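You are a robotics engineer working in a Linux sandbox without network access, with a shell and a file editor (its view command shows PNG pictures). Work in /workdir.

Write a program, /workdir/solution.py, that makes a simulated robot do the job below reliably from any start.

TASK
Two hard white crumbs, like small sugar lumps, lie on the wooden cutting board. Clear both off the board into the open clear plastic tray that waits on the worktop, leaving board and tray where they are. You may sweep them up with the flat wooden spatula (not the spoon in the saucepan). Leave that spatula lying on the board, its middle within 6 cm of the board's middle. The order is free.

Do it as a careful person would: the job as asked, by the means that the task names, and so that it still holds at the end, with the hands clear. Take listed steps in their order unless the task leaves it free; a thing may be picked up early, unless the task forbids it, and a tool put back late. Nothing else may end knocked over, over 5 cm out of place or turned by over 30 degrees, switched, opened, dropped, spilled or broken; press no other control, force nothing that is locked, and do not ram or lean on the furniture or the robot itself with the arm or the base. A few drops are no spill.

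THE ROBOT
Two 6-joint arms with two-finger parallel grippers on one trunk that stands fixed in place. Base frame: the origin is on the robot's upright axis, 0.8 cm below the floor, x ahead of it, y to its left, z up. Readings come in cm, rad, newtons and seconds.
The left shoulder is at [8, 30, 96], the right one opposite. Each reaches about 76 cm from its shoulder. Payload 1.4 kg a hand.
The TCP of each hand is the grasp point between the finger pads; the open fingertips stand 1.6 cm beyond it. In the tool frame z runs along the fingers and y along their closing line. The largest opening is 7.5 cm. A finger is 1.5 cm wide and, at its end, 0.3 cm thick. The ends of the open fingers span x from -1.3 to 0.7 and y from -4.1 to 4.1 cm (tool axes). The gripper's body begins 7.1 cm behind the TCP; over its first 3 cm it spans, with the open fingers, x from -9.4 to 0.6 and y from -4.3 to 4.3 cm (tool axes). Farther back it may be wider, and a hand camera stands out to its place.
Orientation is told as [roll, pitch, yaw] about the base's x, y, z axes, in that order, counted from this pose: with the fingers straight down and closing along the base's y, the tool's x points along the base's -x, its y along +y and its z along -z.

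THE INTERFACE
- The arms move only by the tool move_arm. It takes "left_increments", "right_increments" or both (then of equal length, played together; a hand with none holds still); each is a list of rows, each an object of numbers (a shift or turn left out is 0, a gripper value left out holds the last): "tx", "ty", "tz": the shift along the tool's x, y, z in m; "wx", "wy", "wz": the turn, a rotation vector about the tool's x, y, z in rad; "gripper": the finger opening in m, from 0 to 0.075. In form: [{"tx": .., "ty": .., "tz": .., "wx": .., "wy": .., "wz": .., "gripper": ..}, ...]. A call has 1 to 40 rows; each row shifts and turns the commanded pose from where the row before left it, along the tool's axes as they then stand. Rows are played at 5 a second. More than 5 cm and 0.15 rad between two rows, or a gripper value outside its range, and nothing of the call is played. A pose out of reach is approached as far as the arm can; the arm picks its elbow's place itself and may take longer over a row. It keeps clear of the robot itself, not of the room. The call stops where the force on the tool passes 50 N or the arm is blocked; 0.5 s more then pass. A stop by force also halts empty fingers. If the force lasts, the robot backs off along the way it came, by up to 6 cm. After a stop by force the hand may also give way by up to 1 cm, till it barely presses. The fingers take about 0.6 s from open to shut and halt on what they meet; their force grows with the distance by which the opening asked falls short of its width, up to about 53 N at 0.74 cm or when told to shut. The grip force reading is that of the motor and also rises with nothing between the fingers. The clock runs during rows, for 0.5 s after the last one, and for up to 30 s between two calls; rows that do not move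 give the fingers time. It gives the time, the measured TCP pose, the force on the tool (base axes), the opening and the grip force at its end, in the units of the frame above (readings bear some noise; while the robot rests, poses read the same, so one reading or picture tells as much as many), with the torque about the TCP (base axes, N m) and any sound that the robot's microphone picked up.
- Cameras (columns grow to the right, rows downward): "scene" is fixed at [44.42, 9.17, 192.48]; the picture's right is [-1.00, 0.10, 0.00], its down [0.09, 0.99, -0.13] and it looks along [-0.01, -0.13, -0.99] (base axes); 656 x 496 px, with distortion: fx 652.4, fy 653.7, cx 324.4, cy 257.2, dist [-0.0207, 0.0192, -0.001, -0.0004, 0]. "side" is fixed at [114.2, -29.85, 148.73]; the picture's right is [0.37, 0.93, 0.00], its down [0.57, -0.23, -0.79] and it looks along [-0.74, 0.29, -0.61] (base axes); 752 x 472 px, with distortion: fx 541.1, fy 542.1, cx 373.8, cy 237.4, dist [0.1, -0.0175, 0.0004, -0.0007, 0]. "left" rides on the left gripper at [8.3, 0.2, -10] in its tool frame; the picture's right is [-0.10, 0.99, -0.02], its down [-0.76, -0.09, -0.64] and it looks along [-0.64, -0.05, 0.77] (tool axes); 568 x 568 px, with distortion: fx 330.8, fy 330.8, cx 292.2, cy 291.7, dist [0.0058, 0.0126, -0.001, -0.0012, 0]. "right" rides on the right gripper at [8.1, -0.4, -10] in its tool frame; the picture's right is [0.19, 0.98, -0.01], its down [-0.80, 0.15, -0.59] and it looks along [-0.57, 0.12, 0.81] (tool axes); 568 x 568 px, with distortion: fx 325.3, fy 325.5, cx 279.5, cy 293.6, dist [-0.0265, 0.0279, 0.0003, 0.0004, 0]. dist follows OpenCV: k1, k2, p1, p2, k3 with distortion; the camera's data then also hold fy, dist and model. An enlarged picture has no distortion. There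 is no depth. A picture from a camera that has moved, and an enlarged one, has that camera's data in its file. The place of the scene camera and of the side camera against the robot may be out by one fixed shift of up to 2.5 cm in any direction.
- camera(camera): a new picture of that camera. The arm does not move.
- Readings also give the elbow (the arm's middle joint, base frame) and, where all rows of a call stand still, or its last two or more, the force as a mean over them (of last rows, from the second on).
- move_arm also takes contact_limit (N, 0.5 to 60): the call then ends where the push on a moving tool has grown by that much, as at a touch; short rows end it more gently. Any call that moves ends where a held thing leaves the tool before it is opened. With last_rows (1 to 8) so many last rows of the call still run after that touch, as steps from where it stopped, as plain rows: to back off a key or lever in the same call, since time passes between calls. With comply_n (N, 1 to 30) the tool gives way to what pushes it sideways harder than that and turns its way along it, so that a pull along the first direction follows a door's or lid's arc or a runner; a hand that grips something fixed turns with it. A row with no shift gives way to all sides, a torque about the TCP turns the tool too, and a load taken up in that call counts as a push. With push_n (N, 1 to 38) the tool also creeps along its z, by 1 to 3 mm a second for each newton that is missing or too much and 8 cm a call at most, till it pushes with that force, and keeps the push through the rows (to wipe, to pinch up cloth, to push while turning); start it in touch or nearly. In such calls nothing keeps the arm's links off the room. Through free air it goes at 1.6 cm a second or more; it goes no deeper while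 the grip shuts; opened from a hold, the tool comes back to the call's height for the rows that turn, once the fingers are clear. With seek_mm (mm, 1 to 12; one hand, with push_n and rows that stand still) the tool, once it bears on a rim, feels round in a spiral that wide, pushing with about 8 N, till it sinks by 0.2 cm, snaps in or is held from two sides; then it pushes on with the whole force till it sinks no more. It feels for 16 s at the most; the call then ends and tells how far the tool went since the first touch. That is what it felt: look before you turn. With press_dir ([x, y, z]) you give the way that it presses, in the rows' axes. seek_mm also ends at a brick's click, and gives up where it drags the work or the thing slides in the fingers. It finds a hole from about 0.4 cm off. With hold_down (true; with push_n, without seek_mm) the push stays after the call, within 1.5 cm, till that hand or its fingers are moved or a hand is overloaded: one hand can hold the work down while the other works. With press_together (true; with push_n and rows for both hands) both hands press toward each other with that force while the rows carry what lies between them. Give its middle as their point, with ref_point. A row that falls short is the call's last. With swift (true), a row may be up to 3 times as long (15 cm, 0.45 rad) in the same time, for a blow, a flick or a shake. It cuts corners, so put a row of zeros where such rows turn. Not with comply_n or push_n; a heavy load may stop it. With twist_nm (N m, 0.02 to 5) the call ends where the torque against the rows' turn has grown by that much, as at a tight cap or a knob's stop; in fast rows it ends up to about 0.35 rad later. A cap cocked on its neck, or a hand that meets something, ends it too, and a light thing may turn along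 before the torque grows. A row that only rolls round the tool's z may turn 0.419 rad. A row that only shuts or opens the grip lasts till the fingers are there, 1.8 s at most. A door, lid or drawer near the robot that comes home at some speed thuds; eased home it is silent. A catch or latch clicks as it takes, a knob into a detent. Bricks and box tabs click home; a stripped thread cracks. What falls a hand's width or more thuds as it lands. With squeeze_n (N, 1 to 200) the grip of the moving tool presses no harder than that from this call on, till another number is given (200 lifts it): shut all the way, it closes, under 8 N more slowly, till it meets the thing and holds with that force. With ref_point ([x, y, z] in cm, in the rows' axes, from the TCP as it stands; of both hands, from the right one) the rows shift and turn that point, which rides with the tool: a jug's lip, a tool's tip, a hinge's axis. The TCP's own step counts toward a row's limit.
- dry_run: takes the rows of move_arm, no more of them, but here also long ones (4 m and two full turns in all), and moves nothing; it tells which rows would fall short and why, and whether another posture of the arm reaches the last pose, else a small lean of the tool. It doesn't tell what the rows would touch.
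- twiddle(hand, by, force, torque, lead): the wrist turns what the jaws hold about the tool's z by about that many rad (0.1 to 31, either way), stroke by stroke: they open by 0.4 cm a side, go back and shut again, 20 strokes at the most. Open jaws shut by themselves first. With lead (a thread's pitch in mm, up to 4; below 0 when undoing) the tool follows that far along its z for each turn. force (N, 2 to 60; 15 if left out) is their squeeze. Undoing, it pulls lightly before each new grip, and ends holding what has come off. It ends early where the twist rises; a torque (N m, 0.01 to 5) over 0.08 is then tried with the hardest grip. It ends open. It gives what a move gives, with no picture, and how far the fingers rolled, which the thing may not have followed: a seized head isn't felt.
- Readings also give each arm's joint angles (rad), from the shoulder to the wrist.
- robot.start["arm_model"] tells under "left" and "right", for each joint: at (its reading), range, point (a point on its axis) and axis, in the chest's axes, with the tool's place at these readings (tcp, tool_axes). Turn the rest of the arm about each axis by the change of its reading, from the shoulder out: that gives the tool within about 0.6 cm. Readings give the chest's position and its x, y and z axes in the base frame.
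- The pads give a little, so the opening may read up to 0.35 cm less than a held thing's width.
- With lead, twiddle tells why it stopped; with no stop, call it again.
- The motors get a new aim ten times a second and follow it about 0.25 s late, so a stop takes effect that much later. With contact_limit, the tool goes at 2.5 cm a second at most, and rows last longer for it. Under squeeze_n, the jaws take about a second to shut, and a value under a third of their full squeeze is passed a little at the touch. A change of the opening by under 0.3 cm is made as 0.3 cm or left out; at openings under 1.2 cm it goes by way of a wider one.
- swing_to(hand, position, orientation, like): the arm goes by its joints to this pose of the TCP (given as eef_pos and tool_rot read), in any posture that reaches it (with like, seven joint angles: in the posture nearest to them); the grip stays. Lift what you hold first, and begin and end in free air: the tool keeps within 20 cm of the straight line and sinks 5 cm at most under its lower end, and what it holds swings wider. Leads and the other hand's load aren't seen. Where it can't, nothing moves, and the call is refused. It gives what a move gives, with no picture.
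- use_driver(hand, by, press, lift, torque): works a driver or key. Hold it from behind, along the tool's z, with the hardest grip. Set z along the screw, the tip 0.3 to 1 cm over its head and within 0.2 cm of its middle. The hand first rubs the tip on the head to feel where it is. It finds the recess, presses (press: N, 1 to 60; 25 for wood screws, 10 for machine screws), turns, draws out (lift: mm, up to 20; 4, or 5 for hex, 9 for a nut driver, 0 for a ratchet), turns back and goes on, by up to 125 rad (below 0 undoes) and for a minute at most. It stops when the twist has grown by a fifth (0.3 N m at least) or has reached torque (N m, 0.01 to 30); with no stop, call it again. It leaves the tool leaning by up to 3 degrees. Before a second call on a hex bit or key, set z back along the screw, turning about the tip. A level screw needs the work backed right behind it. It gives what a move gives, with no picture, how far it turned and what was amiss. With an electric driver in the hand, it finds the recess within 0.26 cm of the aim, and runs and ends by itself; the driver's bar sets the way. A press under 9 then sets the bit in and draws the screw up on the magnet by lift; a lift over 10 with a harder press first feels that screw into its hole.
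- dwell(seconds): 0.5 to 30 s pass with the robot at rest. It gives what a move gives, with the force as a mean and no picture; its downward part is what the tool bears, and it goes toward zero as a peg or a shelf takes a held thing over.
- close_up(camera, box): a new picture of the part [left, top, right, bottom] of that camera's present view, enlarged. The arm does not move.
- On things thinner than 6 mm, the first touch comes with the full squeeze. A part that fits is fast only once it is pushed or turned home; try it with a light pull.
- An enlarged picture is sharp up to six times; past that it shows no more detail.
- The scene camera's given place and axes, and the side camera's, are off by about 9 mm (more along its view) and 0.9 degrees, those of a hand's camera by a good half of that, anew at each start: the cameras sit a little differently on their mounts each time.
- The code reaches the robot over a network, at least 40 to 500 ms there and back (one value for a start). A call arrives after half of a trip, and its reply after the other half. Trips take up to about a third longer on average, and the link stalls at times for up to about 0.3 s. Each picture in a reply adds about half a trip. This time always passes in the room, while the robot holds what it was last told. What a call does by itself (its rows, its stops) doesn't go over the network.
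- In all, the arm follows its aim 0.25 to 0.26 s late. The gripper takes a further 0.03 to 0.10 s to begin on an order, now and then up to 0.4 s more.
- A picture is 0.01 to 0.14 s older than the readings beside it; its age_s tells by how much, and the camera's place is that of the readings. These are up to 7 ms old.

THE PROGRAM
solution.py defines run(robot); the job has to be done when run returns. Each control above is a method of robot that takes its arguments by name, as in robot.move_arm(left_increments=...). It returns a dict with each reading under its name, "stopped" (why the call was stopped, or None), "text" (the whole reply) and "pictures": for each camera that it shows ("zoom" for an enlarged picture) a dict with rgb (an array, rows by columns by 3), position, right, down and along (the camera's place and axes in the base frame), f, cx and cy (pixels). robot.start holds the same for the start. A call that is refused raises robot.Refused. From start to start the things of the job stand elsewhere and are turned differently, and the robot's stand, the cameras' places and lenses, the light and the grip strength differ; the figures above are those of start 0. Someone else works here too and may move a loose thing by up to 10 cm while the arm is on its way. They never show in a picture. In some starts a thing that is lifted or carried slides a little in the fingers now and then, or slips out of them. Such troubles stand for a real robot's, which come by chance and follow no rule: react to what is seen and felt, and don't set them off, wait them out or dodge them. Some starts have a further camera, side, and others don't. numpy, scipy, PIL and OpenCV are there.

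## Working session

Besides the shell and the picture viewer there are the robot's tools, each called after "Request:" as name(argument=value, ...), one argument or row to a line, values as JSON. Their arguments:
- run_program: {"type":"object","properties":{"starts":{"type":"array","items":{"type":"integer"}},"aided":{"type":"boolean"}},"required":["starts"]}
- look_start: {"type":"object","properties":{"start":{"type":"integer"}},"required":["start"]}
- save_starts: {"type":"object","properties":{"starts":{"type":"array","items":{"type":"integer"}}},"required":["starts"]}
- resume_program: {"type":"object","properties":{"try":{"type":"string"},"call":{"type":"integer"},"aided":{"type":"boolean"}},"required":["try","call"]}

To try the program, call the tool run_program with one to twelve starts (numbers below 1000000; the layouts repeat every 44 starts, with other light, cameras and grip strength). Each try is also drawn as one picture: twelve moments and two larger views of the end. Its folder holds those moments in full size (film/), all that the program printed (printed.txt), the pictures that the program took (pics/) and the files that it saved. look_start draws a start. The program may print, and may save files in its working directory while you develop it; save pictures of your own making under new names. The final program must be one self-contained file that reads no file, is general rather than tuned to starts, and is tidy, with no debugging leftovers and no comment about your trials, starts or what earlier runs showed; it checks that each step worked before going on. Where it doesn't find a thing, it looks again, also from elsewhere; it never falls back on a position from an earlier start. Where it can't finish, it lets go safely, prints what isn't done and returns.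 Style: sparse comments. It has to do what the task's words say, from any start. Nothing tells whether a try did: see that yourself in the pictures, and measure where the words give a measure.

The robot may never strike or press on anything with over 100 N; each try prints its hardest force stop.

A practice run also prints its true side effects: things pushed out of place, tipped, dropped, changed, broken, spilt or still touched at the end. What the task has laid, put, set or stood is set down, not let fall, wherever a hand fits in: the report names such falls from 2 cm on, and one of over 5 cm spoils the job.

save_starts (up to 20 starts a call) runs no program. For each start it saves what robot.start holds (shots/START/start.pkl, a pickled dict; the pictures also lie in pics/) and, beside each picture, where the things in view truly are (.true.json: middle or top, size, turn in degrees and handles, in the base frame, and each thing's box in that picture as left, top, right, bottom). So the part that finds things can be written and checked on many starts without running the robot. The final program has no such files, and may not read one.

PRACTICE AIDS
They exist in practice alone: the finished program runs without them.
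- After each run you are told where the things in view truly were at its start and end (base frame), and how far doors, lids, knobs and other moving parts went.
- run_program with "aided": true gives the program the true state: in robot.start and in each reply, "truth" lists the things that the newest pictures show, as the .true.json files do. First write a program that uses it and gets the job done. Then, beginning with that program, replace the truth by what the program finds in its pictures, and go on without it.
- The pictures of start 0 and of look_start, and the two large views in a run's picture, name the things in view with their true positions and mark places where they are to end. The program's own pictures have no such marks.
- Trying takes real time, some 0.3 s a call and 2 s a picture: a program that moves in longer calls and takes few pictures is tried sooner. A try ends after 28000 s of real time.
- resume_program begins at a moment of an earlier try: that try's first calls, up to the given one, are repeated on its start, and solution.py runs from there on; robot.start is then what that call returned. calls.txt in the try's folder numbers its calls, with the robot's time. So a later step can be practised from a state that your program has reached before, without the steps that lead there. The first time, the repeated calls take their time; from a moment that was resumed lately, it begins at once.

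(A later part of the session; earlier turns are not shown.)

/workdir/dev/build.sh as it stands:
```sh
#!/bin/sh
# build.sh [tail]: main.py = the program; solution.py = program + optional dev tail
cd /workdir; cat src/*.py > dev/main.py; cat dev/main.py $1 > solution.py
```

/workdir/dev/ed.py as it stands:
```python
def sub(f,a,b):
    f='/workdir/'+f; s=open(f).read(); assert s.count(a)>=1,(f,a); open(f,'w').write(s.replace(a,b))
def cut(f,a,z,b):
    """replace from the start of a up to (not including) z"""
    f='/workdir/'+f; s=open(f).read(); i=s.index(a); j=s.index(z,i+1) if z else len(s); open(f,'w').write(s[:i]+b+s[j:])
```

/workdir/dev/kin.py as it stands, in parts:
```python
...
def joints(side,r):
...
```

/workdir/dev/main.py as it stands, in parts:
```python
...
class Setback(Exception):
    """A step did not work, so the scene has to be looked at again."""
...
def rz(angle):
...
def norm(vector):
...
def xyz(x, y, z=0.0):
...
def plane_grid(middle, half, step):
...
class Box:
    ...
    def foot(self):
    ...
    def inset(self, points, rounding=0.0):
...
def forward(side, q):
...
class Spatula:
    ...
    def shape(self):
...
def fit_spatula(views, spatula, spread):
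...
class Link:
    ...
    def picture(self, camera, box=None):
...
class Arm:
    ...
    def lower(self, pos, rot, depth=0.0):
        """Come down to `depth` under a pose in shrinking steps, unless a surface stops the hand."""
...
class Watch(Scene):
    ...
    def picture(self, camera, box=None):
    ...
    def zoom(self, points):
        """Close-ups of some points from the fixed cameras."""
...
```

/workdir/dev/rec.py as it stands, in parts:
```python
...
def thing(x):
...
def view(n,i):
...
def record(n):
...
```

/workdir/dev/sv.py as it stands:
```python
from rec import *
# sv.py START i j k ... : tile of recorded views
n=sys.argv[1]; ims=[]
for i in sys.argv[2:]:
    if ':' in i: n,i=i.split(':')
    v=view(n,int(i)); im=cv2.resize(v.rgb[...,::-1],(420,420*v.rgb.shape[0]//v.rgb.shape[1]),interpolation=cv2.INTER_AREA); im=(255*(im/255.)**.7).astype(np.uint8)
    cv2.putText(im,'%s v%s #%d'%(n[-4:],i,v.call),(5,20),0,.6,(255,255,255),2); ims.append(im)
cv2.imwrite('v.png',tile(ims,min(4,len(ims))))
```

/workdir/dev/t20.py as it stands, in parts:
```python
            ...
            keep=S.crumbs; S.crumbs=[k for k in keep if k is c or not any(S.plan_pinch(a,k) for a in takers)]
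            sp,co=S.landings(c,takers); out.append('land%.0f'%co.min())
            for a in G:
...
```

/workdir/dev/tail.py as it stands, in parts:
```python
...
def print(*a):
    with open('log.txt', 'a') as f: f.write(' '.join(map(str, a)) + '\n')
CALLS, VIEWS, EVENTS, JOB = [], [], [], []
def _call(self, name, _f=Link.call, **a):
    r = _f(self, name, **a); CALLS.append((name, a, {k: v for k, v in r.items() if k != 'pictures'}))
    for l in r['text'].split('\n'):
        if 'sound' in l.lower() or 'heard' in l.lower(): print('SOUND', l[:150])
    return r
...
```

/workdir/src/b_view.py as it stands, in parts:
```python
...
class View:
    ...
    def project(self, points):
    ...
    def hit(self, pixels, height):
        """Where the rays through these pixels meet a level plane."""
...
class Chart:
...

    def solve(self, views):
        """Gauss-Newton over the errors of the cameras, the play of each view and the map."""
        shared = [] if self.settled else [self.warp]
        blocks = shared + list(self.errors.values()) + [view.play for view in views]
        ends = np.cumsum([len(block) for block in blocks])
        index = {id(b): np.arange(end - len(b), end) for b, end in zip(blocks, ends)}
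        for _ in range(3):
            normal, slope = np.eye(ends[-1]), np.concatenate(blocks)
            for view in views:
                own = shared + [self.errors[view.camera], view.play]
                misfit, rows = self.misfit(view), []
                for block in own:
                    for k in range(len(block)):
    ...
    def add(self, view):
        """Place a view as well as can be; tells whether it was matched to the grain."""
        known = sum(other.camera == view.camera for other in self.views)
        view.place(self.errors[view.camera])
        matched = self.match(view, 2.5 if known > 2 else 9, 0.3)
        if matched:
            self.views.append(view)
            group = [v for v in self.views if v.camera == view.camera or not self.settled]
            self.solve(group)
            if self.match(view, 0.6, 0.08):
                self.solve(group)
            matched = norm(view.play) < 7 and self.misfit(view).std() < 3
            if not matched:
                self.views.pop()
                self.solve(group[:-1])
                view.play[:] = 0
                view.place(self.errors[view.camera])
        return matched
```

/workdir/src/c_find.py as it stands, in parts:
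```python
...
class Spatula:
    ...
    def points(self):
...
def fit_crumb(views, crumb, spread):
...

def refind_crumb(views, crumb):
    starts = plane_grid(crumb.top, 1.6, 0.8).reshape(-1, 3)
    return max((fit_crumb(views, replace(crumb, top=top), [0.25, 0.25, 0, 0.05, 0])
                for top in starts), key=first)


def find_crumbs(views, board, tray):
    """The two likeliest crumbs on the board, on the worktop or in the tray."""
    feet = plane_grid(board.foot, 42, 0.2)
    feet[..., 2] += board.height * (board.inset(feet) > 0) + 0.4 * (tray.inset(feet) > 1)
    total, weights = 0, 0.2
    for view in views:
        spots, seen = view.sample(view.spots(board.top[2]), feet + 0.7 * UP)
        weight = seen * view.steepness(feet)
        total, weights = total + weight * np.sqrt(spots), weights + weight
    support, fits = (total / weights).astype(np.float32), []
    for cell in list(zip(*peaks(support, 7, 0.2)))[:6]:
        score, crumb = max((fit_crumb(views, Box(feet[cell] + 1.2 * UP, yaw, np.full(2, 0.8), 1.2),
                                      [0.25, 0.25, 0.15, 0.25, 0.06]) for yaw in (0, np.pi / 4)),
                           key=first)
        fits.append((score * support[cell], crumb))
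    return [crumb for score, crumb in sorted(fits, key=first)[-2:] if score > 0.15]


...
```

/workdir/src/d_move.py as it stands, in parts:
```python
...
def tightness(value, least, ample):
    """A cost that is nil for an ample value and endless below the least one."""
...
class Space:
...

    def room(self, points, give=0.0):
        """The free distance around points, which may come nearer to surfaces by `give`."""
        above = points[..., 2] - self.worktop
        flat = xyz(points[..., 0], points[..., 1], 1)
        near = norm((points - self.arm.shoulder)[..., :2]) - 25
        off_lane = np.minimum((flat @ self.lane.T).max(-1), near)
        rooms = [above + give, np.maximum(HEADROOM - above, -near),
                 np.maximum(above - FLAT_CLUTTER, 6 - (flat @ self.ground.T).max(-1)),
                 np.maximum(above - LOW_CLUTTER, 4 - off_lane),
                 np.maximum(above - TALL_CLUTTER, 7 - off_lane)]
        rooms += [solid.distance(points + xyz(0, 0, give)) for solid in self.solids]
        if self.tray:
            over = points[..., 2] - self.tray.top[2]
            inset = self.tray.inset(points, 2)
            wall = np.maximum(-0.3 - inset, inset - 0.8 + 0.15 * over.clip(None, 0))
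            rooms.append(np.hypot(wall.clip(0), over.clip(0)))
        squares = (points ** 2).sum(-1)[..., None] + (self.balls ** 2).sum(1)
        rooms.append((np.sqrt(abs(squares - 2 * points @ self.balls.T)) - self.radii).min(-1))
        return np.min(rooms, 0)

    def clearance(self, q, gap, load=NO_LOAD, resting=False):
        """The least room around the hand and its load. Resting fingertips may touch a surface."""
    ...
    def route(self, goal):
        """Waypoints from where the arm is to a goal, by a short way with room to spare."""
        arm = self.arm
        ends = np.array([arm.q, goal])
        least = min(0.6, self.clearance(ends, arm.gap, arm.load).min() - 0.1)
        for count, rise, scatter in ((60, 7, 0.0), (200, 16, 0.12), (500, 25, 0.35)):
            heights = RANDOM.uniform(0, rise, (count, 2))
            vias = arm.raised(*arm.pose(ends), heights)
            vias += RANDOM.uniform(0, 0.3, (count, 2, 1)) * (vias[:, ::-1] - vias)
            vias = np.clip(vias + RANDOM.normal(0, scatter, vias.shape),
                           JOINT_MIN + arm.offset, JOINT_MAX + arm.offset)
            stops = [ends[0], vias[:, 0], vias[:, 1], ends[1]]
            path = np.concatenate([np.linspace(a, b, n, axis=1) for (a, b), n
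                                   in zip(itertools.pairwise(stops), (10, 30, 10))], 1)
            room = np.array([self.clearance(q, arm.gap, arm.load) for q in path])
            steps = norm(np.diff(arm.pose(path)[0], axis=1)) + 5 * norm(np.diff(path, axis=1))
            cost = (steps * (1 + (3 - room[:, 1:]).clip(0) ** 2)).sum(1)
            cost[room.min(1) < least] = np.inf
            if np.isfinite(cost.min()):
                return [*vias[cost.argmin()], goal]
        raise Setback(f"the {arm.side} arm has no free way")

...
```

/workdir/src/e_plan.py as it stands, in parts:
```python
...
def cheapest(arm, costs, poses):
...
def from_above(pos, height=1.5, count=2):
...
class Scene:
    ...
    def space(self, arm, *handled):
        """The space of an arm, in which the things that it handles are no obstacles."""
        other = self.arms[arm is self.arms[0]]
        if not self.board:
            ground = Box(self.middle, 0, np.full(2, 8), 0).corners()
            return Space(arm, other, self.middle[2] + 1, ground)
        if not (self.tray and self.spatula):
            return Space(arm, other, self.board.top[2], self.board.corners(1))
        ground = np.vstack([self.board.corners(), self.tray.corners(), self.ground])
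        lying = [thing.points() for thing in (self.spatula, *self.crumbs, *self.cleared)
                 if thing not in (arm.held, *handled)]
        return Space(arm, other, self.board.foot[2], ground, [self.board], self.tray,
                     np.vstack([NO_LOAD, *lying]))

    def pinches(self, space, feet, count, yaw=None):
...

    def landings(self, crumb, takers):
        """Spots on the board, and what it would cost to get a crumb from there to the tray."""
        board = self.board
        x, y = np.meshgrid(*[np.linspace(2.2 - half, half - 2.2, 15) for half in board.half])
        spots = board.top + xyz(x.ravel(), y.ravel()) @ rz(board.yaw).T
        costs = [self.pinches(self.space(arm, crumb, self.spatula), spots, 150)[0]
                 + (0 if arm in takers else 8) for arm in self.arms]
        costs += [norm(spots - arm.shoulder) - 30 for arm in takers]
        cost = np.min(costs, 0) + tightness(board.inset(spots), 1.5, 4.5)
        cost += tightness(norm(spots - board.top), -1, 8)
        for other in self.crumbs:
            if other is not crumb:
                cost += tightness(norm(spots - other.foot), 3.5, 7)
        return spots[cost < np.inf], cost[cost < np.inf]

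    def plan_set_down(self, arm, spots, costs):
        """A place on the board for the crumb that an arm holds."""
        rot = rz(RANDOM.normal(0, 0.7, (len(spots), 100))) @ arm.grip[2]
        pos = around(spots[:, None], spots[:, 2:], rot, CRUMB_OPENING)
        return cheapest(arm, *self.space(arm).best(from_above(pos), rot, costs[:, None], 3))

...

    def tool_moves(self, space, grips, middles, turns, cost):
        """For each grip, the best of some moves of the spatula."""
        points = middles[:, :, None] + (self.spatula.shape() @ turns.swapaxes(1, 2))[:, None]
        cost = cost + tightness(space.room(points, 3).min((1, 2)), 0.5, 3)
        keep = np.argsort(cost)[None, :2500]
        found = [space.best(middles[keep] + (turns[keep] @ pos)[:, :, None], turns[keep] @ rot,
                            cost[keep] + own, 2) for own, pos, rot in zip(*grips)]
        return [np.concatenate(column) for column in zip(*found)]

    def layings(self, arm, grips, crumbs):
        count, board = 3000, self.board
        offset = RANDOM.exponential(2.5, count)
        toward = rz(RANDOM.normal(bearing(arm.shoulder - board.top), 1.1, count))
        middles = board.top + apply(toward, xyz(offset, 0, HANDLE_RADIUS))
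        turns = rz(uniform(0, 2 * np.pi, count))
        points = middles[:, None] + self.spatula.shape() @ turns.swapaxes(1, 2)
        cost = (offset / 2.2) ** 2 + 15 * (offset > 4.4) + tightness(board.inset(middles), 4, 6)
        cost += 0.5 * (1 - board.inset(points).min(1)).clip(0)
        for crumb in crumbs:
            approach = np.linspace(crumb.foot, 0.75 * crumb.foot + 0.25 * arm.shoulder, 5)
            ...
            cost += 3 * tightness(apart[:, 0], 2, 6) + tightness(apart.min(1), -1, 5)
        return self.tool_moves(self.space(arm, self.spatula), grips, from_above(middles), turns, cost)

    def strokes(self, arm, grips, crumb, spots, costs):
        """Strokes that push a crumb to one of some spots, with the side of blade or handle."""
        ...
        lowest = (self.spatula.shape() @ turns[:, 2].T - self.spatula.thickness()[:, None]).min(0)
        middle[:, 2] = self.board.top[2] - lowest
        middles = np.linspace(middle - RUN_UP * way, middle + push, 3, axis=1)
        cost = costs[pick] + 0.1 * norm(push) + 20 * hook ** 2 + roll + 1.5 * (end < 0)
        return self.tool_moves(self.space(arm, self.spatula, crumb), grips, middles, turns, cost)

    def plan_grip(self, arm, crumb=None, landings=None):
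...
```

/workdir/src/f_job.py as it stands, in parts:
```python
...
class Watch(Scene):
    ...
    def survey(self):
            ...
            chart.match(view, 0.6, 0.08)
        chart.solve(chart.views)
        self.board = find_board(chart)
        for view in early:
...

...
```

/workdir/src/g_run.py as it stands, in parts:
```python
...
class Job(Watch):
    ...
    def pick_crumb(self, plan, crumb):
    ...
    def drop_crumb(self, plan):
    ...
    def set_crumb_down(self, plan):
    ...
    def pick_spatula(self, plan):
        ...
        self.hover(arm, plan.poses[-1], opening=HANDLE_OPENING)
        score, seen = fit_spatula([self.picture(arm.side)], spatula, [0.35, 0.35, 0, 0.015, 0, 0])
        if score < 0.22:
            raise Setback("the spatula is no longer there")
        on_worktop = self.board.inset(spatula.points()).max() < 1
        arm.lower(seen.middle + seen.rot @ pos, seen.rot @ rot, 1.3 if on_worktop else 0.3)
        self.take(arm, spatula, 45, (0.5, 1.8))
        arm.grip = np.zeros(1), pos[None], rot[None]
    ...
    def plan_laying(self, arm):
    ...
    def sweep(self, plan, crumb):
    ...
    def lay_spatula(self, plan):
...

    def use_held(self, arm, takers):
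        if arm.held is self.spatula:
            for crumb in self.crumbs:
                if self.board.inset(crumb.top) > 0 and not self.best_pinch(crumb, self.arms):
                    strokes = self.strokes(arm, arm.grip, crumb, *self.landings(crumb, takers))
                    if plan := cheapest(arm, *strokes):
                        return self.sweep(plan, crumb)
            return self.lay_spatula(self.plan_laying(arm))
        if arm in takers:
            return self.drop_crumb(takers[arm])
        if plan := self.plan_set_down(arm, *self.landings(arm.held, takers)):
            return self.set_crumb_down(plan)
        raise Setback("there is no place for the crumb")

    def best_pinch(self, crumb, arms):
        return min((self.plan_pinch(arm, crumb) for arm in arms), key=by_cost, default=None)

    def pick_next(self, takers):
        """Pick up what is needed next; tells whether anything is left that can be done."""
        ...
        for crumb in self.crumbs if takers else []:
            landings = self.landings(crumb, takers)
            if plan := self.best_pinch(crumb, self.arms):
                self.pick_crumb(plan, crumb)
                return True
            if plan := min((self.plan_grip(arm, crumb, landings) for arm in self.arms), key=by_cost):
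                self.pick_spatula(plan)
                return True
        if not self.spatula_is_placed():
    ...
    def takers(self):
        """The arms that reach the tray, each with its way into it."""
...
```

View /workdir/dev/v.png

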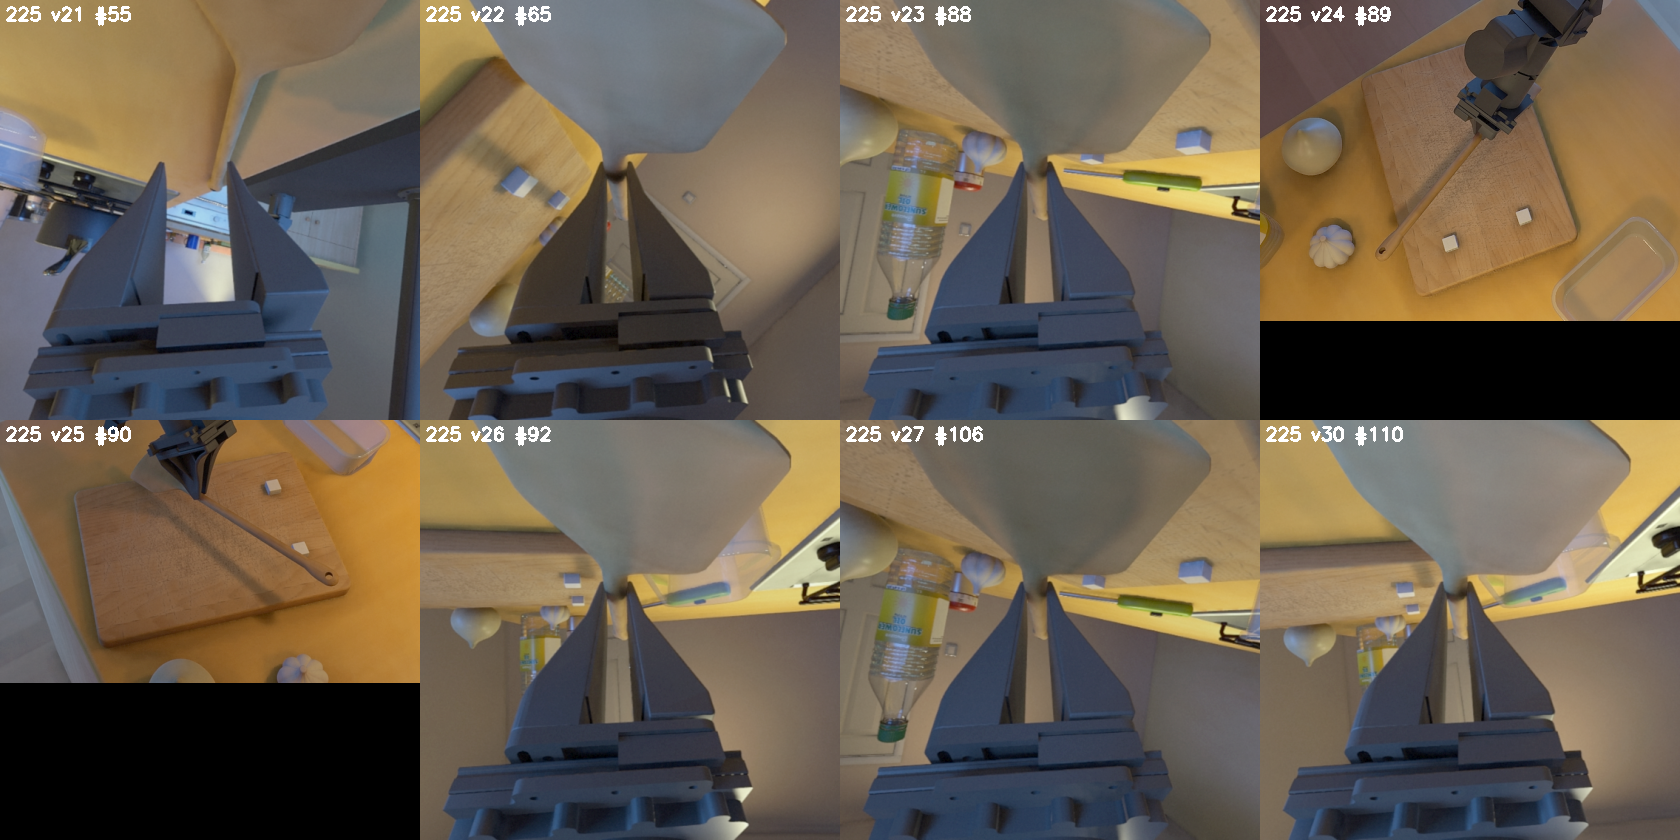

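```bash
cd /workdir/dev; cat > t30.py <<'E'
from rec import *
n='225'; V,E=record(n)
def tri(obs):
    A=0;b=0
    for v,px in obs:
        d=v.hit(np.array([px],float),v.pos[2]-10)[0]-v.pos; d/=norm(d); M=np.eye(3)-np.outer(d,d); A=A+M; b=b+M@v.pos
    return np.linalg.solve(A,b)
a,b,h=V[24],V[25],V[23]
sa,sb=a.rgb.shape[1]/420,b.rgb.shape[1]/420
print(a.rgb.shape,b.rgb.shape)
hole=tri([(a,np.array([122.5,253])*sa),(b,np.array([329,157])*sb)]); tip=tri([(a,np.array([220,137])*sa),(b,np.array([200,78])*sb)])
print('hole',hole,'fingertips',tip)
pos,rot=forward('right',h.joints['right']+h.offset); print('model tip',pos+rot@[0,0,1.6],'offset',np.degrees(h.offset))
print('tool x',rot[:,0],'z',rot[:,2],'y',rot[:,1]); print('hole in tool',(hole-pos)@rot, 'tip',(tip-pos)@rot)
d=(hole-tip)@rot; print('angle to tool z',np.arctan2(-d[0],d[2]),'expected',np.pi/2-.76)
print('hole px in hand',h.project(hole)*420/568)
for i in (21,22,23,26):
    v=V[i]; p,r=forward('right',v.joints['right']+v.offset); print(i,'tool axes z-comp',r[2],'cam z',v.pos[2], np.degrees(v.joints['right']))
E
python t30.py
```

```text
(502, 656, 3) (472, 752, 3)
hole [ 86.03 -16.12 105.49] fingertips [ 67.7  -22.83 102.78]
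model tip [ 65.3  -24.88 102.04] offset [0. 0. 0. 0. 0. 0.]
tool x [-0.67 -0.32 -0.67] z [ 0.68  0.11 -0.73] y [-0.31  0.94 -0.14]
hole in tool [-18.94   1.29  14.17] tip [-2.75  1.07  2.93]
angle to tool z 0.9634605872083671 expected 0.8107963267948965
hole px in hand [213.66 239.31]
21 tool axes z-comp [-0.67 -0.15 -0.73] cam z 103.22 [   4.58   21.43   75.52   86.    -43.02 -107.37]
22 tool axes z-comp [-0.4   0.71 -0.58] cam z 105.61 [17.88 36.73 63.43 25.1  -3.71 57.7 ]
23 tool axes z-comp [-0.67 -0.14 -0.73] cam z 105.17 [  5.1   48.99  30.71  56.89  -3.08 -15.18]
26 tool axes z-comp [-0.62 -0.03 -0.78] cam z 107.59 [35.41 44.4  30.71 76.89 27.63 38.67]
```

```bash
cd /workdir/dev; grep -e ' view[0-9]' -e guess_ ../runs/014_start225/log.txt | head -20; python - <<'E'
from rec import *
V,E=record('225')
for i in range(4,27): v=V[i]; print(i,v.camera,np.degrees(v.offset))
E
```

```text
  guess_crumbs [1.71, [ 74.7  -12.82  94.7 ]]
  guess_crumbs [2.22, [ 73.05 -12.63  95.2 ]]
  #17 view5 right True 93 play 0.3 noise 0.42 z 96.86
  #19 view6 right True 81 play 1.4 noise 0.43 z 98.61
  #21 view7 right True 68 play 1.6 noise 0.40 z 97.47
  #23 view8 right True 55 play 0.8 noise 0.58 z 97.92
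  #25 view9 right True 49 play 1.4 noise 0.45 z 97.48
  #27 view10 right True 63 play 0.7 noise 0.40 z 97.41
  #30 view11 scene True 81 play 0.0 noise 0.53 z 97.69
  #31 view12 side True 79 play 0.0 noise 0.39 z 97.78
  #34 view13 left True 47 play 0.1 noise 0.37 z 97.89
  #36 view14 left True 51 play 0.5 noise 0.44 z 97.84
  #38 view15 left True 54 play 0.7 noise 0.45 z 97.84
  #40 view16 left True 68 play 0.6 noise 0.42 z 97.83
  #42 view17 left True 67 play 0.9 noise 0.43 z 97.95
  #44 view18 left True 14 play 1.0 noise 0.45 z 97.95
  #49 view19 right False 0 play 0.0 noise 0.50 z 97.95
  #52 view20 right False 0 play 0.0 noise 0.50 z 97.95
  #55 view21 right False 0 play 0.0 noise 0.50 z 97.95
  #65 view22 right False 0 play 0.0 noise 0.50 z 97.95
4 right [0. 0. 0. 0. 0. 0.]
5 right [ 0.06 -0.95 -1.26 -1.47  0.24 -1.42]
6 right [-0.13 -1.18  1.26 -4.31 -0.74 -1.55]
7 right [ 0.18 -0.35  1.52 -6.08  0.34 -0.48]
8 right [ 0.03 -1.48  1.99 -5.54  1.03 -0.01]
9 right [-0.13 -1.06  1.82 -6.12  1.23  0.12]
10 right [-0.05 -0.84  1.88 -6.29  1.03 -0.02]
11 scene [0. 0. 0. 0. 0. 0.]
12 side [0. 0. 0. 0. 0. 0.]
13 left [ 0.99  0.61 -0.42 -1.62  0.84 -1.12]
14 left [ 0.77  0.88 -0.84 -1.81  0.52 -1.31]
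15 left [ 0.62  0.55 -0.48 -1.87  0.27 -1.3 ]
16 left [ 0.64  0.46 -0.51 -1.73  0.25 -1.27]
17 left [ 0.86  0.24 -0.36 -1.7   0.4  -1.34]
18 left [ 0.95  0.07 -0.41 -1.65  0.39 -1.21]
19 right [0. 0. 0. 0. 0. 0.]
20 right [0. 0. 0. 0. 0. 0.]
21 right [0. 0. 0. 0. 0. 0.]
22 right [0. 0. 0. 0. 0. 0.]
23 right [0. 0. 0. 0. 0. 0.]
24 scene [0. 0. 0. 0. 0. 0.]
25 side [0. 0. 0. 0. 0. 0.]
26 right [0. 0. 0. 0. 0. 0.]
```

```bash
cd /workdir/dev; python - <<'E'
from ed import *
f='src/b_view.py'
sub(f,'''    def solve(self, views):
''','''    def solve(self, camera=None):
''')
sub(f,'''        blocks = shared + list(self.errors.values()) + [view.play for view in views]
''','''        cameras = [camera] if self.settled else self.errors
        views = [view for view in self.views if view.camera in cameras]
        blocks = shared + [self.errors[name] for name in cameras] + [view.play for view in views]
''')
sub(f,'''            group = [v for v in self.views if v.camera == view.camera or not self.settled]
''','')
sub(f,'self.solve(group[:-1])','self.solve(view.camera)')
sub(f,'self.solve(group)','self.solve(view.camera)')
sub('src/f_job.py','chart.solve(chart.views)','chart.solve()')
E
python sv.py 229 0 1 11 17 18 28 31 32
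```

```text
(no output)
```

View /workdir/dev/v.png

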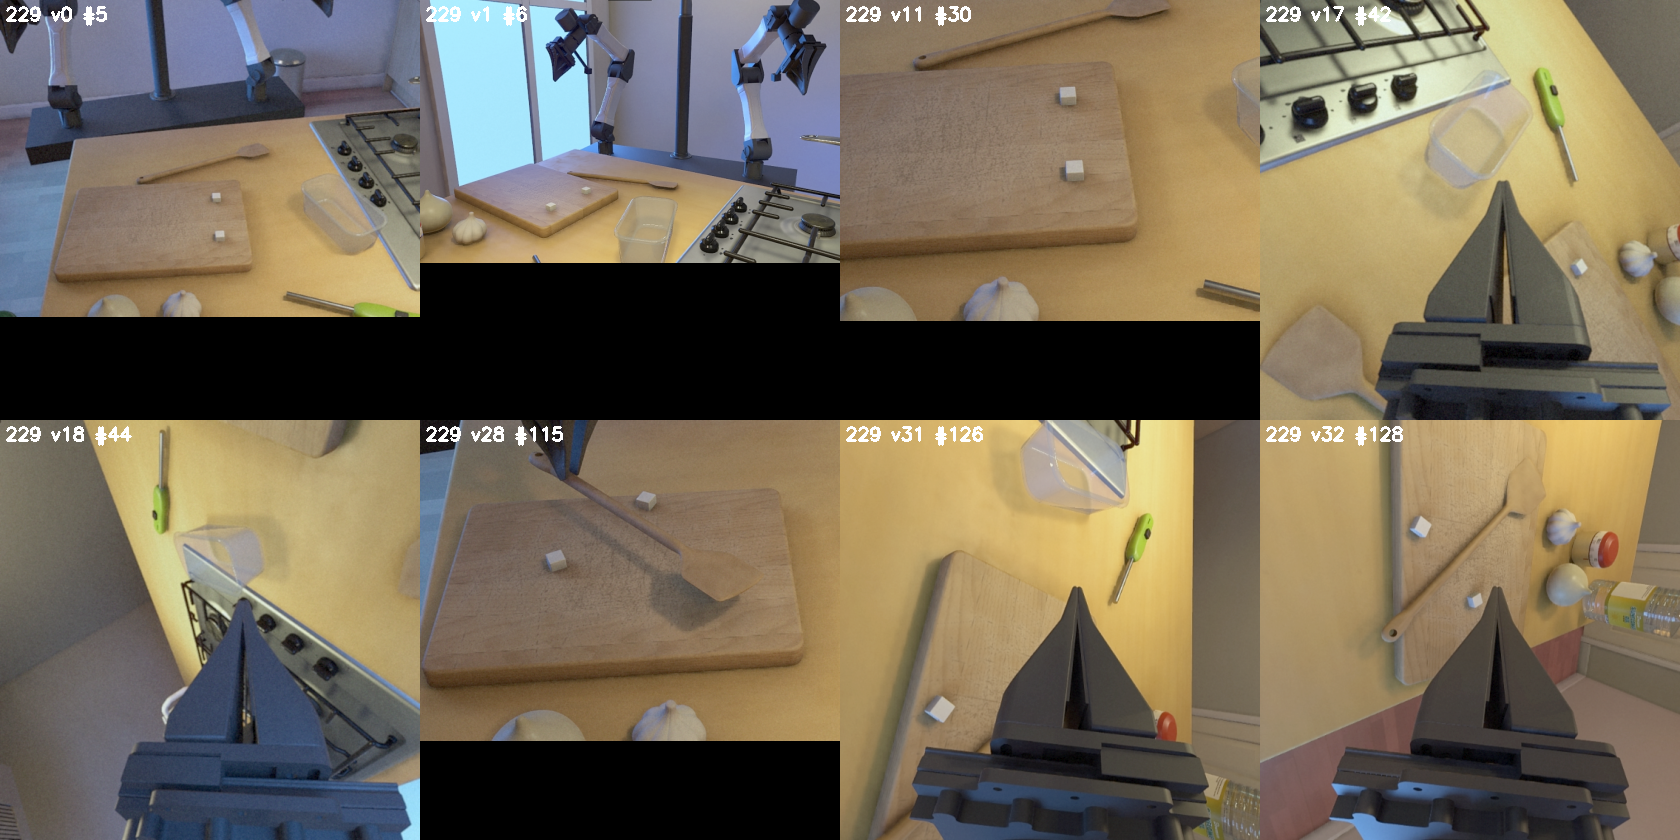

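```bash
cd /workdir/dev; python - <<'E'
from ed import *
f='src/c_find.py'
cut(f,'def refind_crumb','def find_crumbs(views','''def refind_crumb(views, crumb):
    """How well a crumb shows near its place, and its shift across the first line of sight."""
    starts = crumb.top + plane_grid(np.zeros(3), 0.7, 0.7).reshape(-1, 3) @ views[0].rot.T
    score, seen = max((fit_crumb(views, replace(crumb, top=top), [0.25, 0.25, 0.25, 0.05, 0])
                       for top in starts), key=first)
    shift, sight = seen.top - crumb.top, seen.top - views[0].pos
    return score, replace(crumb, top=seen.top - sight * (shift @ sight) / (sight @ sight))


''')
f='src/d_move.py'
sub(f,'''            room = np.array([self.clearance(q, arm.gap, arm.load) for q in path])
''','''            room = self.clearance(path, arm.gap, arm.load)
''')
sub(f,'''        above = points[..., 2] - self.worktop
''','''        if points.size > 30000 and len(points) > 1:
            return np.concatenate([self.room(part, give) for part in np.array_split(points, 2)])
        above = points[..., 2] - self.worktop
''')
sub(f,'''    def room(self, points''','''    def on_ground(self, points):
        return -(xyz(points[..., 0], points[..., 1], 1) @ self.ground.T).max(-1)

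    def room(self, points''')
sub(f,'6 - (flat @ self.ground.T).max(-1))','6 + self.on_ground(points))')
f='src/e_plan.py'
cut(f,'    def landings(self','    def plan_set_down','''    def board_spots(self):
        board = self.board
        x, y = np.meshgrid(*[np.linspace(2.2 - half, half - 2.2, 15) for half in board.half])
        spots = board.top + xyz(x.ravel(), y.ravel()) @ rz(board.yaw).T
        cost = tightness(board.inset(spots), 1.5, 5) + tightness(norm(spots - board.top), -1, 8)
        return spots, cost

    def worktop_spots(self):
        spots = plane_grid(self.board.foot, 36, 2).reshape(-1, 3)
        margin = np.min([self.space(self.arms[0]).on_ground(spots), -self.board.inset(spots),
                         -self.tray.inset(spots)], 0)
        return spots[margin > 2], tightness(margin[margin > 2], 2, 6)

    def landings(self, crumb, takers, places):
        """Of some places, those that suit a crumb, and the cost of the way on to the tray."""
        spots, cost = (np.concatenate(column) for column in zip(*places))
        costs = [self.pinches(self.space(arm, crumb), spots, 150)[0]
                 + (0 if arm in takers else 4) for arm in self.arms]
        costs += [norm(spots - arm.shoulder) - 30 for arm in takers]
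        cost = cost + np.min(costs, 0)
        for other in self.crumbs:
            if other is not crumb:
                cost += tightness(norm(spots - other.foot), 4.5, 8)
        return spots[cost < np.inf], cost[cost < np.inf]

''')
E
sed -n '/def space/,/def pinches/p' ../src/e_plan.py | head -3
```

```text
    def space(self, arm, *handled):
        """The space of an arm, in which the things that it handles are no obstacles."""
        other = self.arms[arm is self.arms[0]]
```

```bash
cd /workdir/dev; python - <<'E'
from ed import *
f='src/e_plan.py'
cut(f,'    def board_spots(self','    def plan_set_down','''    def free_spots(self):
        """Spots on the board and the worktop, with a cost for being near an edge."""
        board = self.board
        spots = board.foot + plane_grid(np.zeros(3), 36, 1.5).reshape(-1, 3) @ rz(board.yaw).T
        inset = board.inset(spots)
        spots[inset > 0, 2] = board.top[2]
        beside = np.minimum(-self.tray.inset(spots), self.space(self.arms[0]).on_ground(spots))
        margin = np.minimum(abs(inset), beside)
        cost = tightness(margin, 2.2, 5.5) + tightness(norm(spots - board.top), -1, 8)
        return spots[cost < np.inf], cost[cost < np.inf]

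    def landings(self, crumb, takers, tool=None):
        """Spots to carry a crumb to, or to push it to with a tool, and the cost from there on."""
        spots, cost = self.free_spots()
        onward = [self.pinches(self.space(arm, crumb, tool), spots, 150)[0]
                  + 4 * (arm not in takers) for arm in (self.arms if tool else takers)]
        cost += np.min(onward + [norm(spots - arm.shoulder) - 30 for arm in takers], 0)
        for other in self.crumbs:
            if other is not crumb:
                cost += tightness(norm(spots - other.foot), 4.5, 8)
        usable = (cost < np.inf) & (abs(spots[:, 2] - crumb.foot[2]) < (1 if tool else np.inf))
        return spots[usable], cost[usable]

''')
sub(f,'''    def tool_moves(self, space, grips, middles, turns, cost):
        """For each grip, the best of some moves of the spatula."""
        points = middles[:, :, None] + (self.spatula.shape() @ turns.swapaxes(1, 2))[:, None]
        cost = cost + tightness(space.room(points, 3).min((1, 2)), 0.5, 3)
''','''    def tool_moves(self, space, grips, middles, turns, cost, give=3):
        """For each grip, the best of some straight moves of the spatula."""
        way = np.linspace(middles[:, :1], middles[:, -1:], middles.shape[1] ** 2, axis=1)
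        points = way + (self.spatula.shape() @ turns.swapaxes(1, 2))[:, None]
        cost = cost + tightness(space.room(points, give).min((1, 2)), 0.5, 3)
''')
sub(f,'middle[:, 2] = self.board.top[2] - lowest','middle[:, 2] = crumb.foot[2] - lowest')
sub(f,'''        return self.tool_moves(self.space(arm, self.spatula, crumb), grips, middles, turns, cost)
''','''        space, give = self.space(arm, self.spatula, crumb), 3 if self.on_board(crumb) else 1
        return self.tool_moves(space, grips, middles, turns, cost, give)
''')
sub(f,'''        return self.tool_moves(self.space(arm, self.spatula), grips, from_above(middles), turns, cost)
''','''        space = self.space(arm, self.spatula)
        return self.tool_moves(space, grips, from_above(middles), turns, cost)
''')
sub(f,'''    def space(self, arm, *handled):''','''    def on_board(self, thing):
        return self.board.inset(thing.middle) > 0

    def space(self, arm, *handled):''')
f='src/g_run.py'
cut(f,'    def use_held','    def best_pinch','''    def use_held(self, arm, takers):
        if arm.held is self.spatula:
            options = []
            for crumb in self.crumbs:
                if not self.best_pinch(crumb, self.arms):
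                    landings = self.landings(crumb, takers, self.spatula)
                    if plan := cheapest(arm, *self.strokes(arm, arm.grip, crumb, *landings)):
                        options.append((plan.cost, plan, crumb))
            if options:
                return self.sweep(*min(options, key=first)[1:])
            return self.lay_spatula(self.plan_laying(arm))
        if arm in takers:
            return self.drop_crumb(takers[arm])
        if plan := self.plan_set_down(arm, *self.landings(arm.held, takers)):
            return self.set_crumb_down(plan)
        raise Setback("there is no place for the crumb")

''')
sub(f,'''            landings = self.landings(crumb, takers)
            if plan := self.best_pinch(crumb, self.arms):
                self.pick_crumb(plan, crumb)
                return True
''','''            if plan := self.best_pinch(crumb, self.arms):
                self.pick_crumb(plan, crumb)
                return True
        for crumb in self.crumbs if takers else []:
            landings = self.landings(crumb, takers, self.spatula)
''')
sub(f,'''        score, seen = fit_spatula([self.picture(arm.side)], spatula, [0.35, 0.35, 0, 0.015, 0, 0])
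''','''        views = [self.picture(arm.side), *self.zoom(spatula.points())]
        score, seen = fit_spatula(views, spatula, [0.3, 0.3, 0, 0.015, 0, 0])
''')
sub(f,'''        on_worktop = self.board.inset(spatula.points()).max() < 1
        arm.lower(seen.middle + seen.rot @ pos, seen.rot @ rot, 1.3 if on_worktop else 0.3)
''','''        on_worktop = self.board.inset(spatula.points()).max() < 1
        arm.lower(seen.middle + seen.rot @ pos, seen.rot @ rot, 1.3 if on_worktop else 0.6)
''')
sub('src/e_plan.py','if thing not in (arm.held, *handled)]','if thing not in (arm.held, other.held, *handled)]')
E
cd ..; sh dev/build.sh dev/tail.py; cd dev; sed -i 's/S.landings(c,takers)/S.landings(c,takers,S.spatula)/' t20.py; python t20.py 2 5 9 39 35 24
```

```text
2 l6(f5.9) lay l10 rinf |  land2 l23(s-12 gr-0.00 len28 B r0.6) rinf |  land2 l13(s-12 gr-0.00 len4 B r-0.8) rinf 5s
5 l6(f5.8) r6(f5.9) lay linf r5 |  land1 linf r13(s4 gr-0.15 len15 H r0.6) | r5.6 3s
9 l7(f6.8) lay linf r7 |  land5 linf r17(s-12 gr-0.22 len23 B r0.8) |  land5 linf r15(s-10 gr-0.22 len15 B r0.7) 5s
39 l6(f5.4) lay l12 r41 |  land1 l22(s-11 gr0.07 len27 B r0.1) r51(s6 gr-0.00 len15 H r0.8) | l2.7 3s
35 l9(f7.6) lay l35 r5 |  land1 l43(s6 gr0.22 len16 H r-0.1) r11(s-12 gr-0.00 len12 B r-0.7) | l2.6 3s
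24 l6(f5.2) r7(f6.4) lay linf r6 |  land1 linf r12(s4 gr-0.00 len22 H r-0.4) | r1.4 3s
```

```bash
cd /workdir/dev; python - <<'E'
from ed import *
sub('dev/tail.py',"    for l in r['text'].split('\\n'):","""    t = r.get('truth') or []
    for x in (t['things'] if isinstance(t, dict) else t):
        if x['name'] in ('sugar cube', 'wooden spatula', 'food box'):
            key = (x['name'], tuple(x['centre']), x.get('yaw'))
            if key not in SEEN: SEEN.add(key); print('   TRUE', x['name'][:6], x['centre'], x.get('yaw'), x.get('foot_top_z'), {k: v for k, v in x.items() if 'tilt' in k})
    for l in r['text'].split('\\n'):""")
sub('dev/tail.py',"CALLS, VIEWS, EVENTS, JOB = [], [], [], []","CALLS, VIEWS, EVENTS, SEEN = [], [], [], set()")
sub('dev/tail.py',"    r = _f(self, name, **a); CALLS","    assert len(CALLS) < 330, 'too long'\n    r = _f(self, name, **a); CALLS")
E
cd ..; sh dev/build.sh dev/tail.py; rm -rf runs/014_start225/views runs/00[4-8]*; python -c "import solution"
```

```text
(no output)
```

Request:
run_program(
  starts=[222,225,229,259],
  aided=true,
)

```text
start 222: the program ran to its end; ended at 501 s after 220 calls; force stops 0; side effects: none; picture: runs/015_start222/film.png
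truly, at the start (base frame, cm): sugar cube middle [80.8, 19.0, 95.7], turned -101.0 degrees; food box middle [72.3, 38.9, 96.1], turned 27.0 degrees; sugar cube middle [70.7, 20.9, 95.7], turned -101.0 degrees; wooden spatula middle [46.9, 6.2, 93.5], turned -82.0 degrees; board top [73.6, 8.9, 95.2], turned -101.0 degrees; front right ring knob middle [47.8, 47.7, 94.7], turned to 0.0 degrees (shut 0.0, open 160.0); small burner cap middle [46.6, 62.3, 95.4], turned -84.0 degrees; small burner crown middle [46.6, 62.3, 94.5], turned -84.0 degrees; front left ring knob middle [53.8, 48.3, 94.7], turned to 0.0 degrees (shut 0.0, open 160.0); utensil drawer middle [50.8, 46.4, 79.1], slid to 0.0 (shut 0.0, open 39.1); back left ring knob middle [59.6, 48.9, 94.7], turned to 0.0 degrees (shut 0.0, open 160.0); narrow pan support middle [58.4, 64.6, 95.3], turned -84.0 degrees; wooden spoon middle [44.2, 81.6, 106.5], turned 57.0 degrees; cloth drawer middle [54.6, 8.3, 79.0], slid to 0.0 (shut 0.0, open 39.1); back right ring knob middle [65.3, 49.5, 94.7], turned to 0.0 degrees (shut 0.0, open 160.0); black saucepan middle [45.6, 79.5, 104.9], turned -80.0 degrees
truly, at the end (base frame, cm): sugar cube middle [71.1, 40.6, 93.9], turned 177.0 degrees; food box middle [72.3, 38.9, 96.1], turned 27.0 degrees; sugar cube middle [72.8, 36.9, 93.9], turned 62.0 degrees; wooden spatula middle [70.1, 8.8, 95.7], turned -9.0 degrees; board top [73.6, 8.9, 95.2], turned -101.0 degrees; front right ring knob middle [47.8, 47.7, 94.7], turned to 0.0 degrees (shut 0.0, open 160.0); small burner cap middle [46.6, 62.3, 95.4], turned -84.0 degrees; small burner crown middle [46.6, 62.3, 94.5], turned -84.0 degrees; front left ring knob middle [53.8, 48.3, 94.7], turned to 0.0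 degrees (shut 0.0, open 160.0); back left ring knob middle [59.6, 48.9, 94.7], turned to 0.0 degrees (shut 0.0, open 160.0)
truly, parts that move: front right ring knob turns from 0 (shut) to 160 (open) degrees: 0 at the start, 0 to 0 on the way, 0 at the end; front left ring knob turns from 0 (shut) to 160 (open) degrees: 0 at the start, 0 to 0 on the way, 0 at the end; utensil drawer slides from 0 (shut) to 391 (open) mm: 0 at the start, 0 to 0 on the way, 0 at the end; back left ring knob turns from 0 (shut) to 160 (open) degrees: 0 at the start, 0 to 0 on the way, 0 at the end; cloth drawer slides from 0 (shut) to 391 (open) mm: 0 at the start, 0 to 0 on the way, 0 at the end; back right ring knob turns from 0 (shut) to 160 (open) degrees: 0 at the start, 0 to 0 on the way, 0 at the end; lighter button slides from 0 (shut) to 4 (open) mm: -0 at the start, -0 to -0 on the way, -0 at the end; dial turns from 0 (shut) to 355 (open) degrees: 0 at the start, 0 to 0 on the way, 0 at the end

start 225: the program ran to its end; ended at 485 s after 226 calls; force stops 0; side effects: none; picture: runs/015_start225/film.png
truly, at the start (base frame, cm): sugar cube middle [77.4, -14.8, 98.5], turned -106.0 degrees; food box middle [62.2, 2.6, 98.7], turned 6.0 degrees; sugar cube middle [67.2, -11.9, 98.5], turned -106.0 degrees; wooden spatula middle [39.1, -13.5, 96.1], turned -73.0 degrees; board top [69.1, -24.6, 97.8], turned -106.0 degrees; small burner cap middle [51.9, 33.7, 98.1], turned -90.0 degrees; small burner crown middle [51.9, 33.7, 97.2], turned -90.0 degrees; front right ring knob middle [51.7, 18.6, 97.4], turned to 0.0 degrees (shut 0.0, open 160.0); front left ring knob middle [57.9, 18.6, 97.4], turned to 0.0 degrees (shut 0.0, open 160.0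); wooden spoon middle [51.4, 53.8, 109.6], turned 52.0 degrees; narrow pan support middle [64.3, 34.9, 98.0], turned -90.0 degrees; utensil drawer middle [54.7, 16.9, 81.2], slid to 0.0 (shut 0.0, open 40.4); back left ring knob middle [64.0, 18.6, 97.4], turned to 0.0 degrees (shut 0.0, open 160.0); black saucepan middle [52.7, 51.5, 107.9], turned -86.0 degrees; large burner crown middle [52.0, 60.8, 97.2], turned -90.0 degrees; cutlery drawer middle [54.6, 54.3, 81.2], slid to 0.0 (shut 0.0, open 40.4)
truly, at the end (base frame, cm): sugar cube middle [66.3, 2.2, 96.8], turned -68.0 degrees; food box middle [62.2, 2.6, 98.7], turned 6.0 degrees; sugar cube middle [59.5, 1.5, 96.8], turned -79.0 degrees; wooden spatula middle [68.4, -24.1, 98.4], turned -154.0 degrees; board top [69.1, -24.6, 97.8], turned -106.0 degrees; small burner cap middle [51.9, 33.7, 98.1], turned -90.0 degrees; small burner crown middle [51.9, 33.7, 97.2], turned -90.0 degrees; front right ring knob middle [51.7, 18.6, 97.4], turned to 0.0 degrees (shut 0.0, open 160.0); wooden spoon middle [51.4, 53.8, 109.6], turned 52.0 degrees; front left ring knob middle [57.9, 18.6, 97.4], turned to 0.0 degrees (shut 0.0, open 160.0); black saucepan middle [52.7, 51.5, 107.9], turned -86.0 degrees; narrow pan support middle [64.3, 34.9, 98.0], turned -90.0 degrees; back left ring knob middle [64.0, 18.6, 97.4], turned to 0.0 degrees (shut 0.0, open 160.0)
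truly, parts that move: front right ring knob turns from 0 (shut) to 160 (open) degrees: 0 at the start, 0 to 0 on the way, 0 at the end; front left ring knob turns from 0 (shut) to 160 (open) degrees: 0 at the start, 0 to 0 on the way, 0 at the end; utensil drawer slides from 0 (shut) to 404 (open) mm: 0 at the start, 0 to 0 on the way, 0 at the end; back left ring knob turns from 0 (shut) to 160 (open) degrees: 0 at the start, 0 to 0 on the way, 0 at the end; cutlery drawer slides from 0 (shut) to 404 (open) mm: 0 at the start, 0 to 0 on the way, 0 at the end; cloth drawer slides from 0 (shut) to 404 (open) mm: 0 at the start, 0 to 0 on the way, 0 at the end; back right ring knob turns from 0 (shut) to 160 (open) degrees: 0 at the start, 0 to 0 on the way, 0 at the end; lighter button slides from 0 (shut) to 4 (open) mm: -0 at the start, -0 to -0 on the way, -0 at the end

start 229: the program ran to its end; ended at 723 s after 330 calls; force stops 0; side effects: board is still touched; picture: runs/015_start229/film.png
truly, at the start (base frame, cm): sugar cube middle [77.1, -1.2, 98.6], turned -101.0 degrees; food box middle [78.1, 21.9, 98.9], turned 13.0 degrees; sugar cube middle [66.8, 0.8, 98.6], turned -101.0 degrees; wooden spatula middle [51.8, 1.9, 96.3], turned 99.0 degrees; board top [69.8, -11.5, 98.0], turned -101.0 degrees; small burner cap middle [58.8, 49.1, 98.2], turned -96.0 degrees; front right ring knob middle [56.9, 34.2, 97.6], turned to 0.0 degrees (shut 0.0, open 160.0); small burner crown middle [58.8, 49.1, 97.3], turned -96.0 degrees; cloth drawer middle [55.6, -6.8, 81.5], slid to 0.0 (shut 0.0, open 40.0); front left ring knob middle [63.1, 33.5, 97.6], turned to 0.0 degrees (shut 0.0, open 160.0); utensil drawer middle [59.7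, 32.2, 81.5], slid to 0.0 (shut 0.0, open 40.0); wooden board middle [69.8, -11.5, 96.8], turned -101.0 degrees; wooden spoon middle [60.3, 69.0, 109.6], turned 46.0 degrees
truly, at the end (base frame, cm): sugar cube middle [62.7, -0.8, 98.6], turned -62.0 degrees; food box middle [78.1, 21.9, 98.9], turned 13.0 degrees; sugar cube middle [80.1, 20.1, 96.9], turned -153.0 degrees; wooden spatula middle [68.8, -11.6, 98.6], turned 35.0 degrees; board top [69.7, -11.5, 98.0], turned -101.0 degrees; wooden board middle [69.7, -11.5, 96.8], turned -101.0 degrees; garlic bulb middle [89.6, -10.5, 98.4], turned -74.0 degrees; front left ring knob middle [63.1, 33.5, 97.6], turned to 0.0 degrees (shut 0.0, open 160.0); onion middle [90.1, -20.8, 99.8], turned -45.0 degrees; back left ring knob middle [69.1, 32.9, 97.6], turned to 0.0 degrees (shut 0.0, open 160.0); front right ring knob middle [56.9, 34.2, 97.6], turned to 0.0 degrees (shut 0.0, open 160.0); back right ring knob middle [74.9, 32.3, 97.6], turned to 0.0 degrees (shut 0.0, open 160.0); dial middle [99.1, -15.7, 101.0], turned to 0.0 degrees (shut 0.0, open 355.0); kitchen timer middle [99.1, -15.7, 97.6], turned -67.0 degrees; green gas lighter middle [97.1, 16.0, 96.8], turned -123.0 degrees; lighter button middle [100.4, 20.9, 98.2], slid to -0.0 (shut 0.0, open 0.4)
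truly, parts that move: front right ring knob turns from 0 (shut) to 160 (open) degrees: 0 at the start, 0 to 0 on the way, 0 at the end; cloth drawer slides from 0 (shut) to 400 (open) mm: 0 at the start, 0 to 0 on the way, 0 at the end; front left ring knob turns from 0 (shut) to 160 (open) degrees: 0 at the start, 0 to 0 on the way, 0 at the end; utensil drawer slides from 0 (shut) to 400 (open) mm: 0 at the start, 0 to 0 on the way, 0 at the end; dial turns from 0 (shut) to 355 (open) degrees: 0 at the start, 0 to 0 on the way, 0 at the end; back left ring knob turns from 0 (shut) to 160 (open) degrees: 0 at the start, 0 to 0 on the way, 0 at the end; back right ring knob turns from 0 (shut) to 160 (open) degrees: 0 at the start, 0 to 0 on the way, 0 at the end; spice drawer slides from 0 (shut) to 400 (open) mm: 0 at the start, 0 to 0 on the way, 0 at the end
CRASH

start 259: the program ran to its end; ended at 682 s after 295 calls; force stops 0; side effects: none; picture: runs/015_start259/film.png
truly, at the start (base frame, cm): sugar cube middle [76.1, 12.0, 97.8], turned -82.0 degrees; food box middle [69.9, 31.1, 98.1], turned -8.0 degrees; sugar cube middle [65.7, 10.5, 97.8], turned -82.0 degrees; wooden spatula middle [52.0, 1.0, 95.5], turned -92.0 degrees; board top [72.5, -0.3, 97.2], turned -82.0 degrees; front right ring knob middle [52.6, 41.1, 96.8], turned to 0.0 degrees (shut 0.0, open 160.0); small burner cap middle [51.5, 56.1, 97.5], turned -85.0 degrees; small burner crown middle [51.5, 56.1, 96.6], turned -85.0 degrees; front left ring knob middle [58.8, 41.7, 96.8], turned to 0.0 degrees (shut 0.0, open 160.0); utensil drawer middle [55.8, 39.7, 80.7], slid to 0.0 (shut 0.0, open 40.2); back left ring knob middle [64.8, 42.2, 96.8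], turned to 0.0 degrees (shut 0.0, open 160.0); narrow pan support middle [63.6, 58.4, 97.4], turned -85.0 degrees
truly, at the end (base frame, cm): sugar cube middle [64.0, -2.9, 97.8], turned -57.0 degrees; food box middle [69.9, 31.1, 98.1], turned -8.0 degrees; sugar cube middle [69.6, 32.3, 95.9], turned 87.0 degrees; wooden spatula middle [66.1, 0.5, 97.9], turned -34.0 degrees; board top [72.5, -0.3, 97.2], turned -82.0 degrees; front right ring knob middle [52.6, 41.1, 96.8], turned to 0.0 degrees (shut 0.0, open 160.0); small burner cap middle [51.5, 56.1, 97.5], turned -85.0 degrees; small burner crown middle [51.5, 56.1, 96.6], turned -85.0 degrees; front left ring knob middle [58.8, 41.7, 96.8], turned to 0.0 degrees (shut 0.0, open 160.0)
truly, parts that move: front right ring knob turns from 0 (shut) to 160 (open) degrees: 0 at the start, 0 to 0 on the way, 0 at the end; front left ring knob turns from 0 (shut) to 160 (open) degrees: 0 at the start, 0 to 0 on the way, 0 at the end; utensil drawer slides from 0 (shut) to 402 (open) mm: 0 at the start, 0 to 0 on the way, 0 at the end; back left ring knob turns from 0 (shut) to 160 (open) degrees: 0 at the start, 0 to 0 on the way, 0 at the end; back right ring knob turns from 0 (shut) to 160 (open) degrees: 0 at the start, 0 to 0 on the way, 0 at the end; cloth drawer slides from 0 (shut) to 402 (open) mm: 0 at the start, 0 to 0 on the way, 0 at the end; lighter button slides from 0 (shut) to 4 (open) mm: -0 at the start, -0 to -0 on the way, -0 at the end; spice drawer slides from 0 (shut) to 402 (open) mm: 0 at the start, 0 to 0 on the way, 0 at the end
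```

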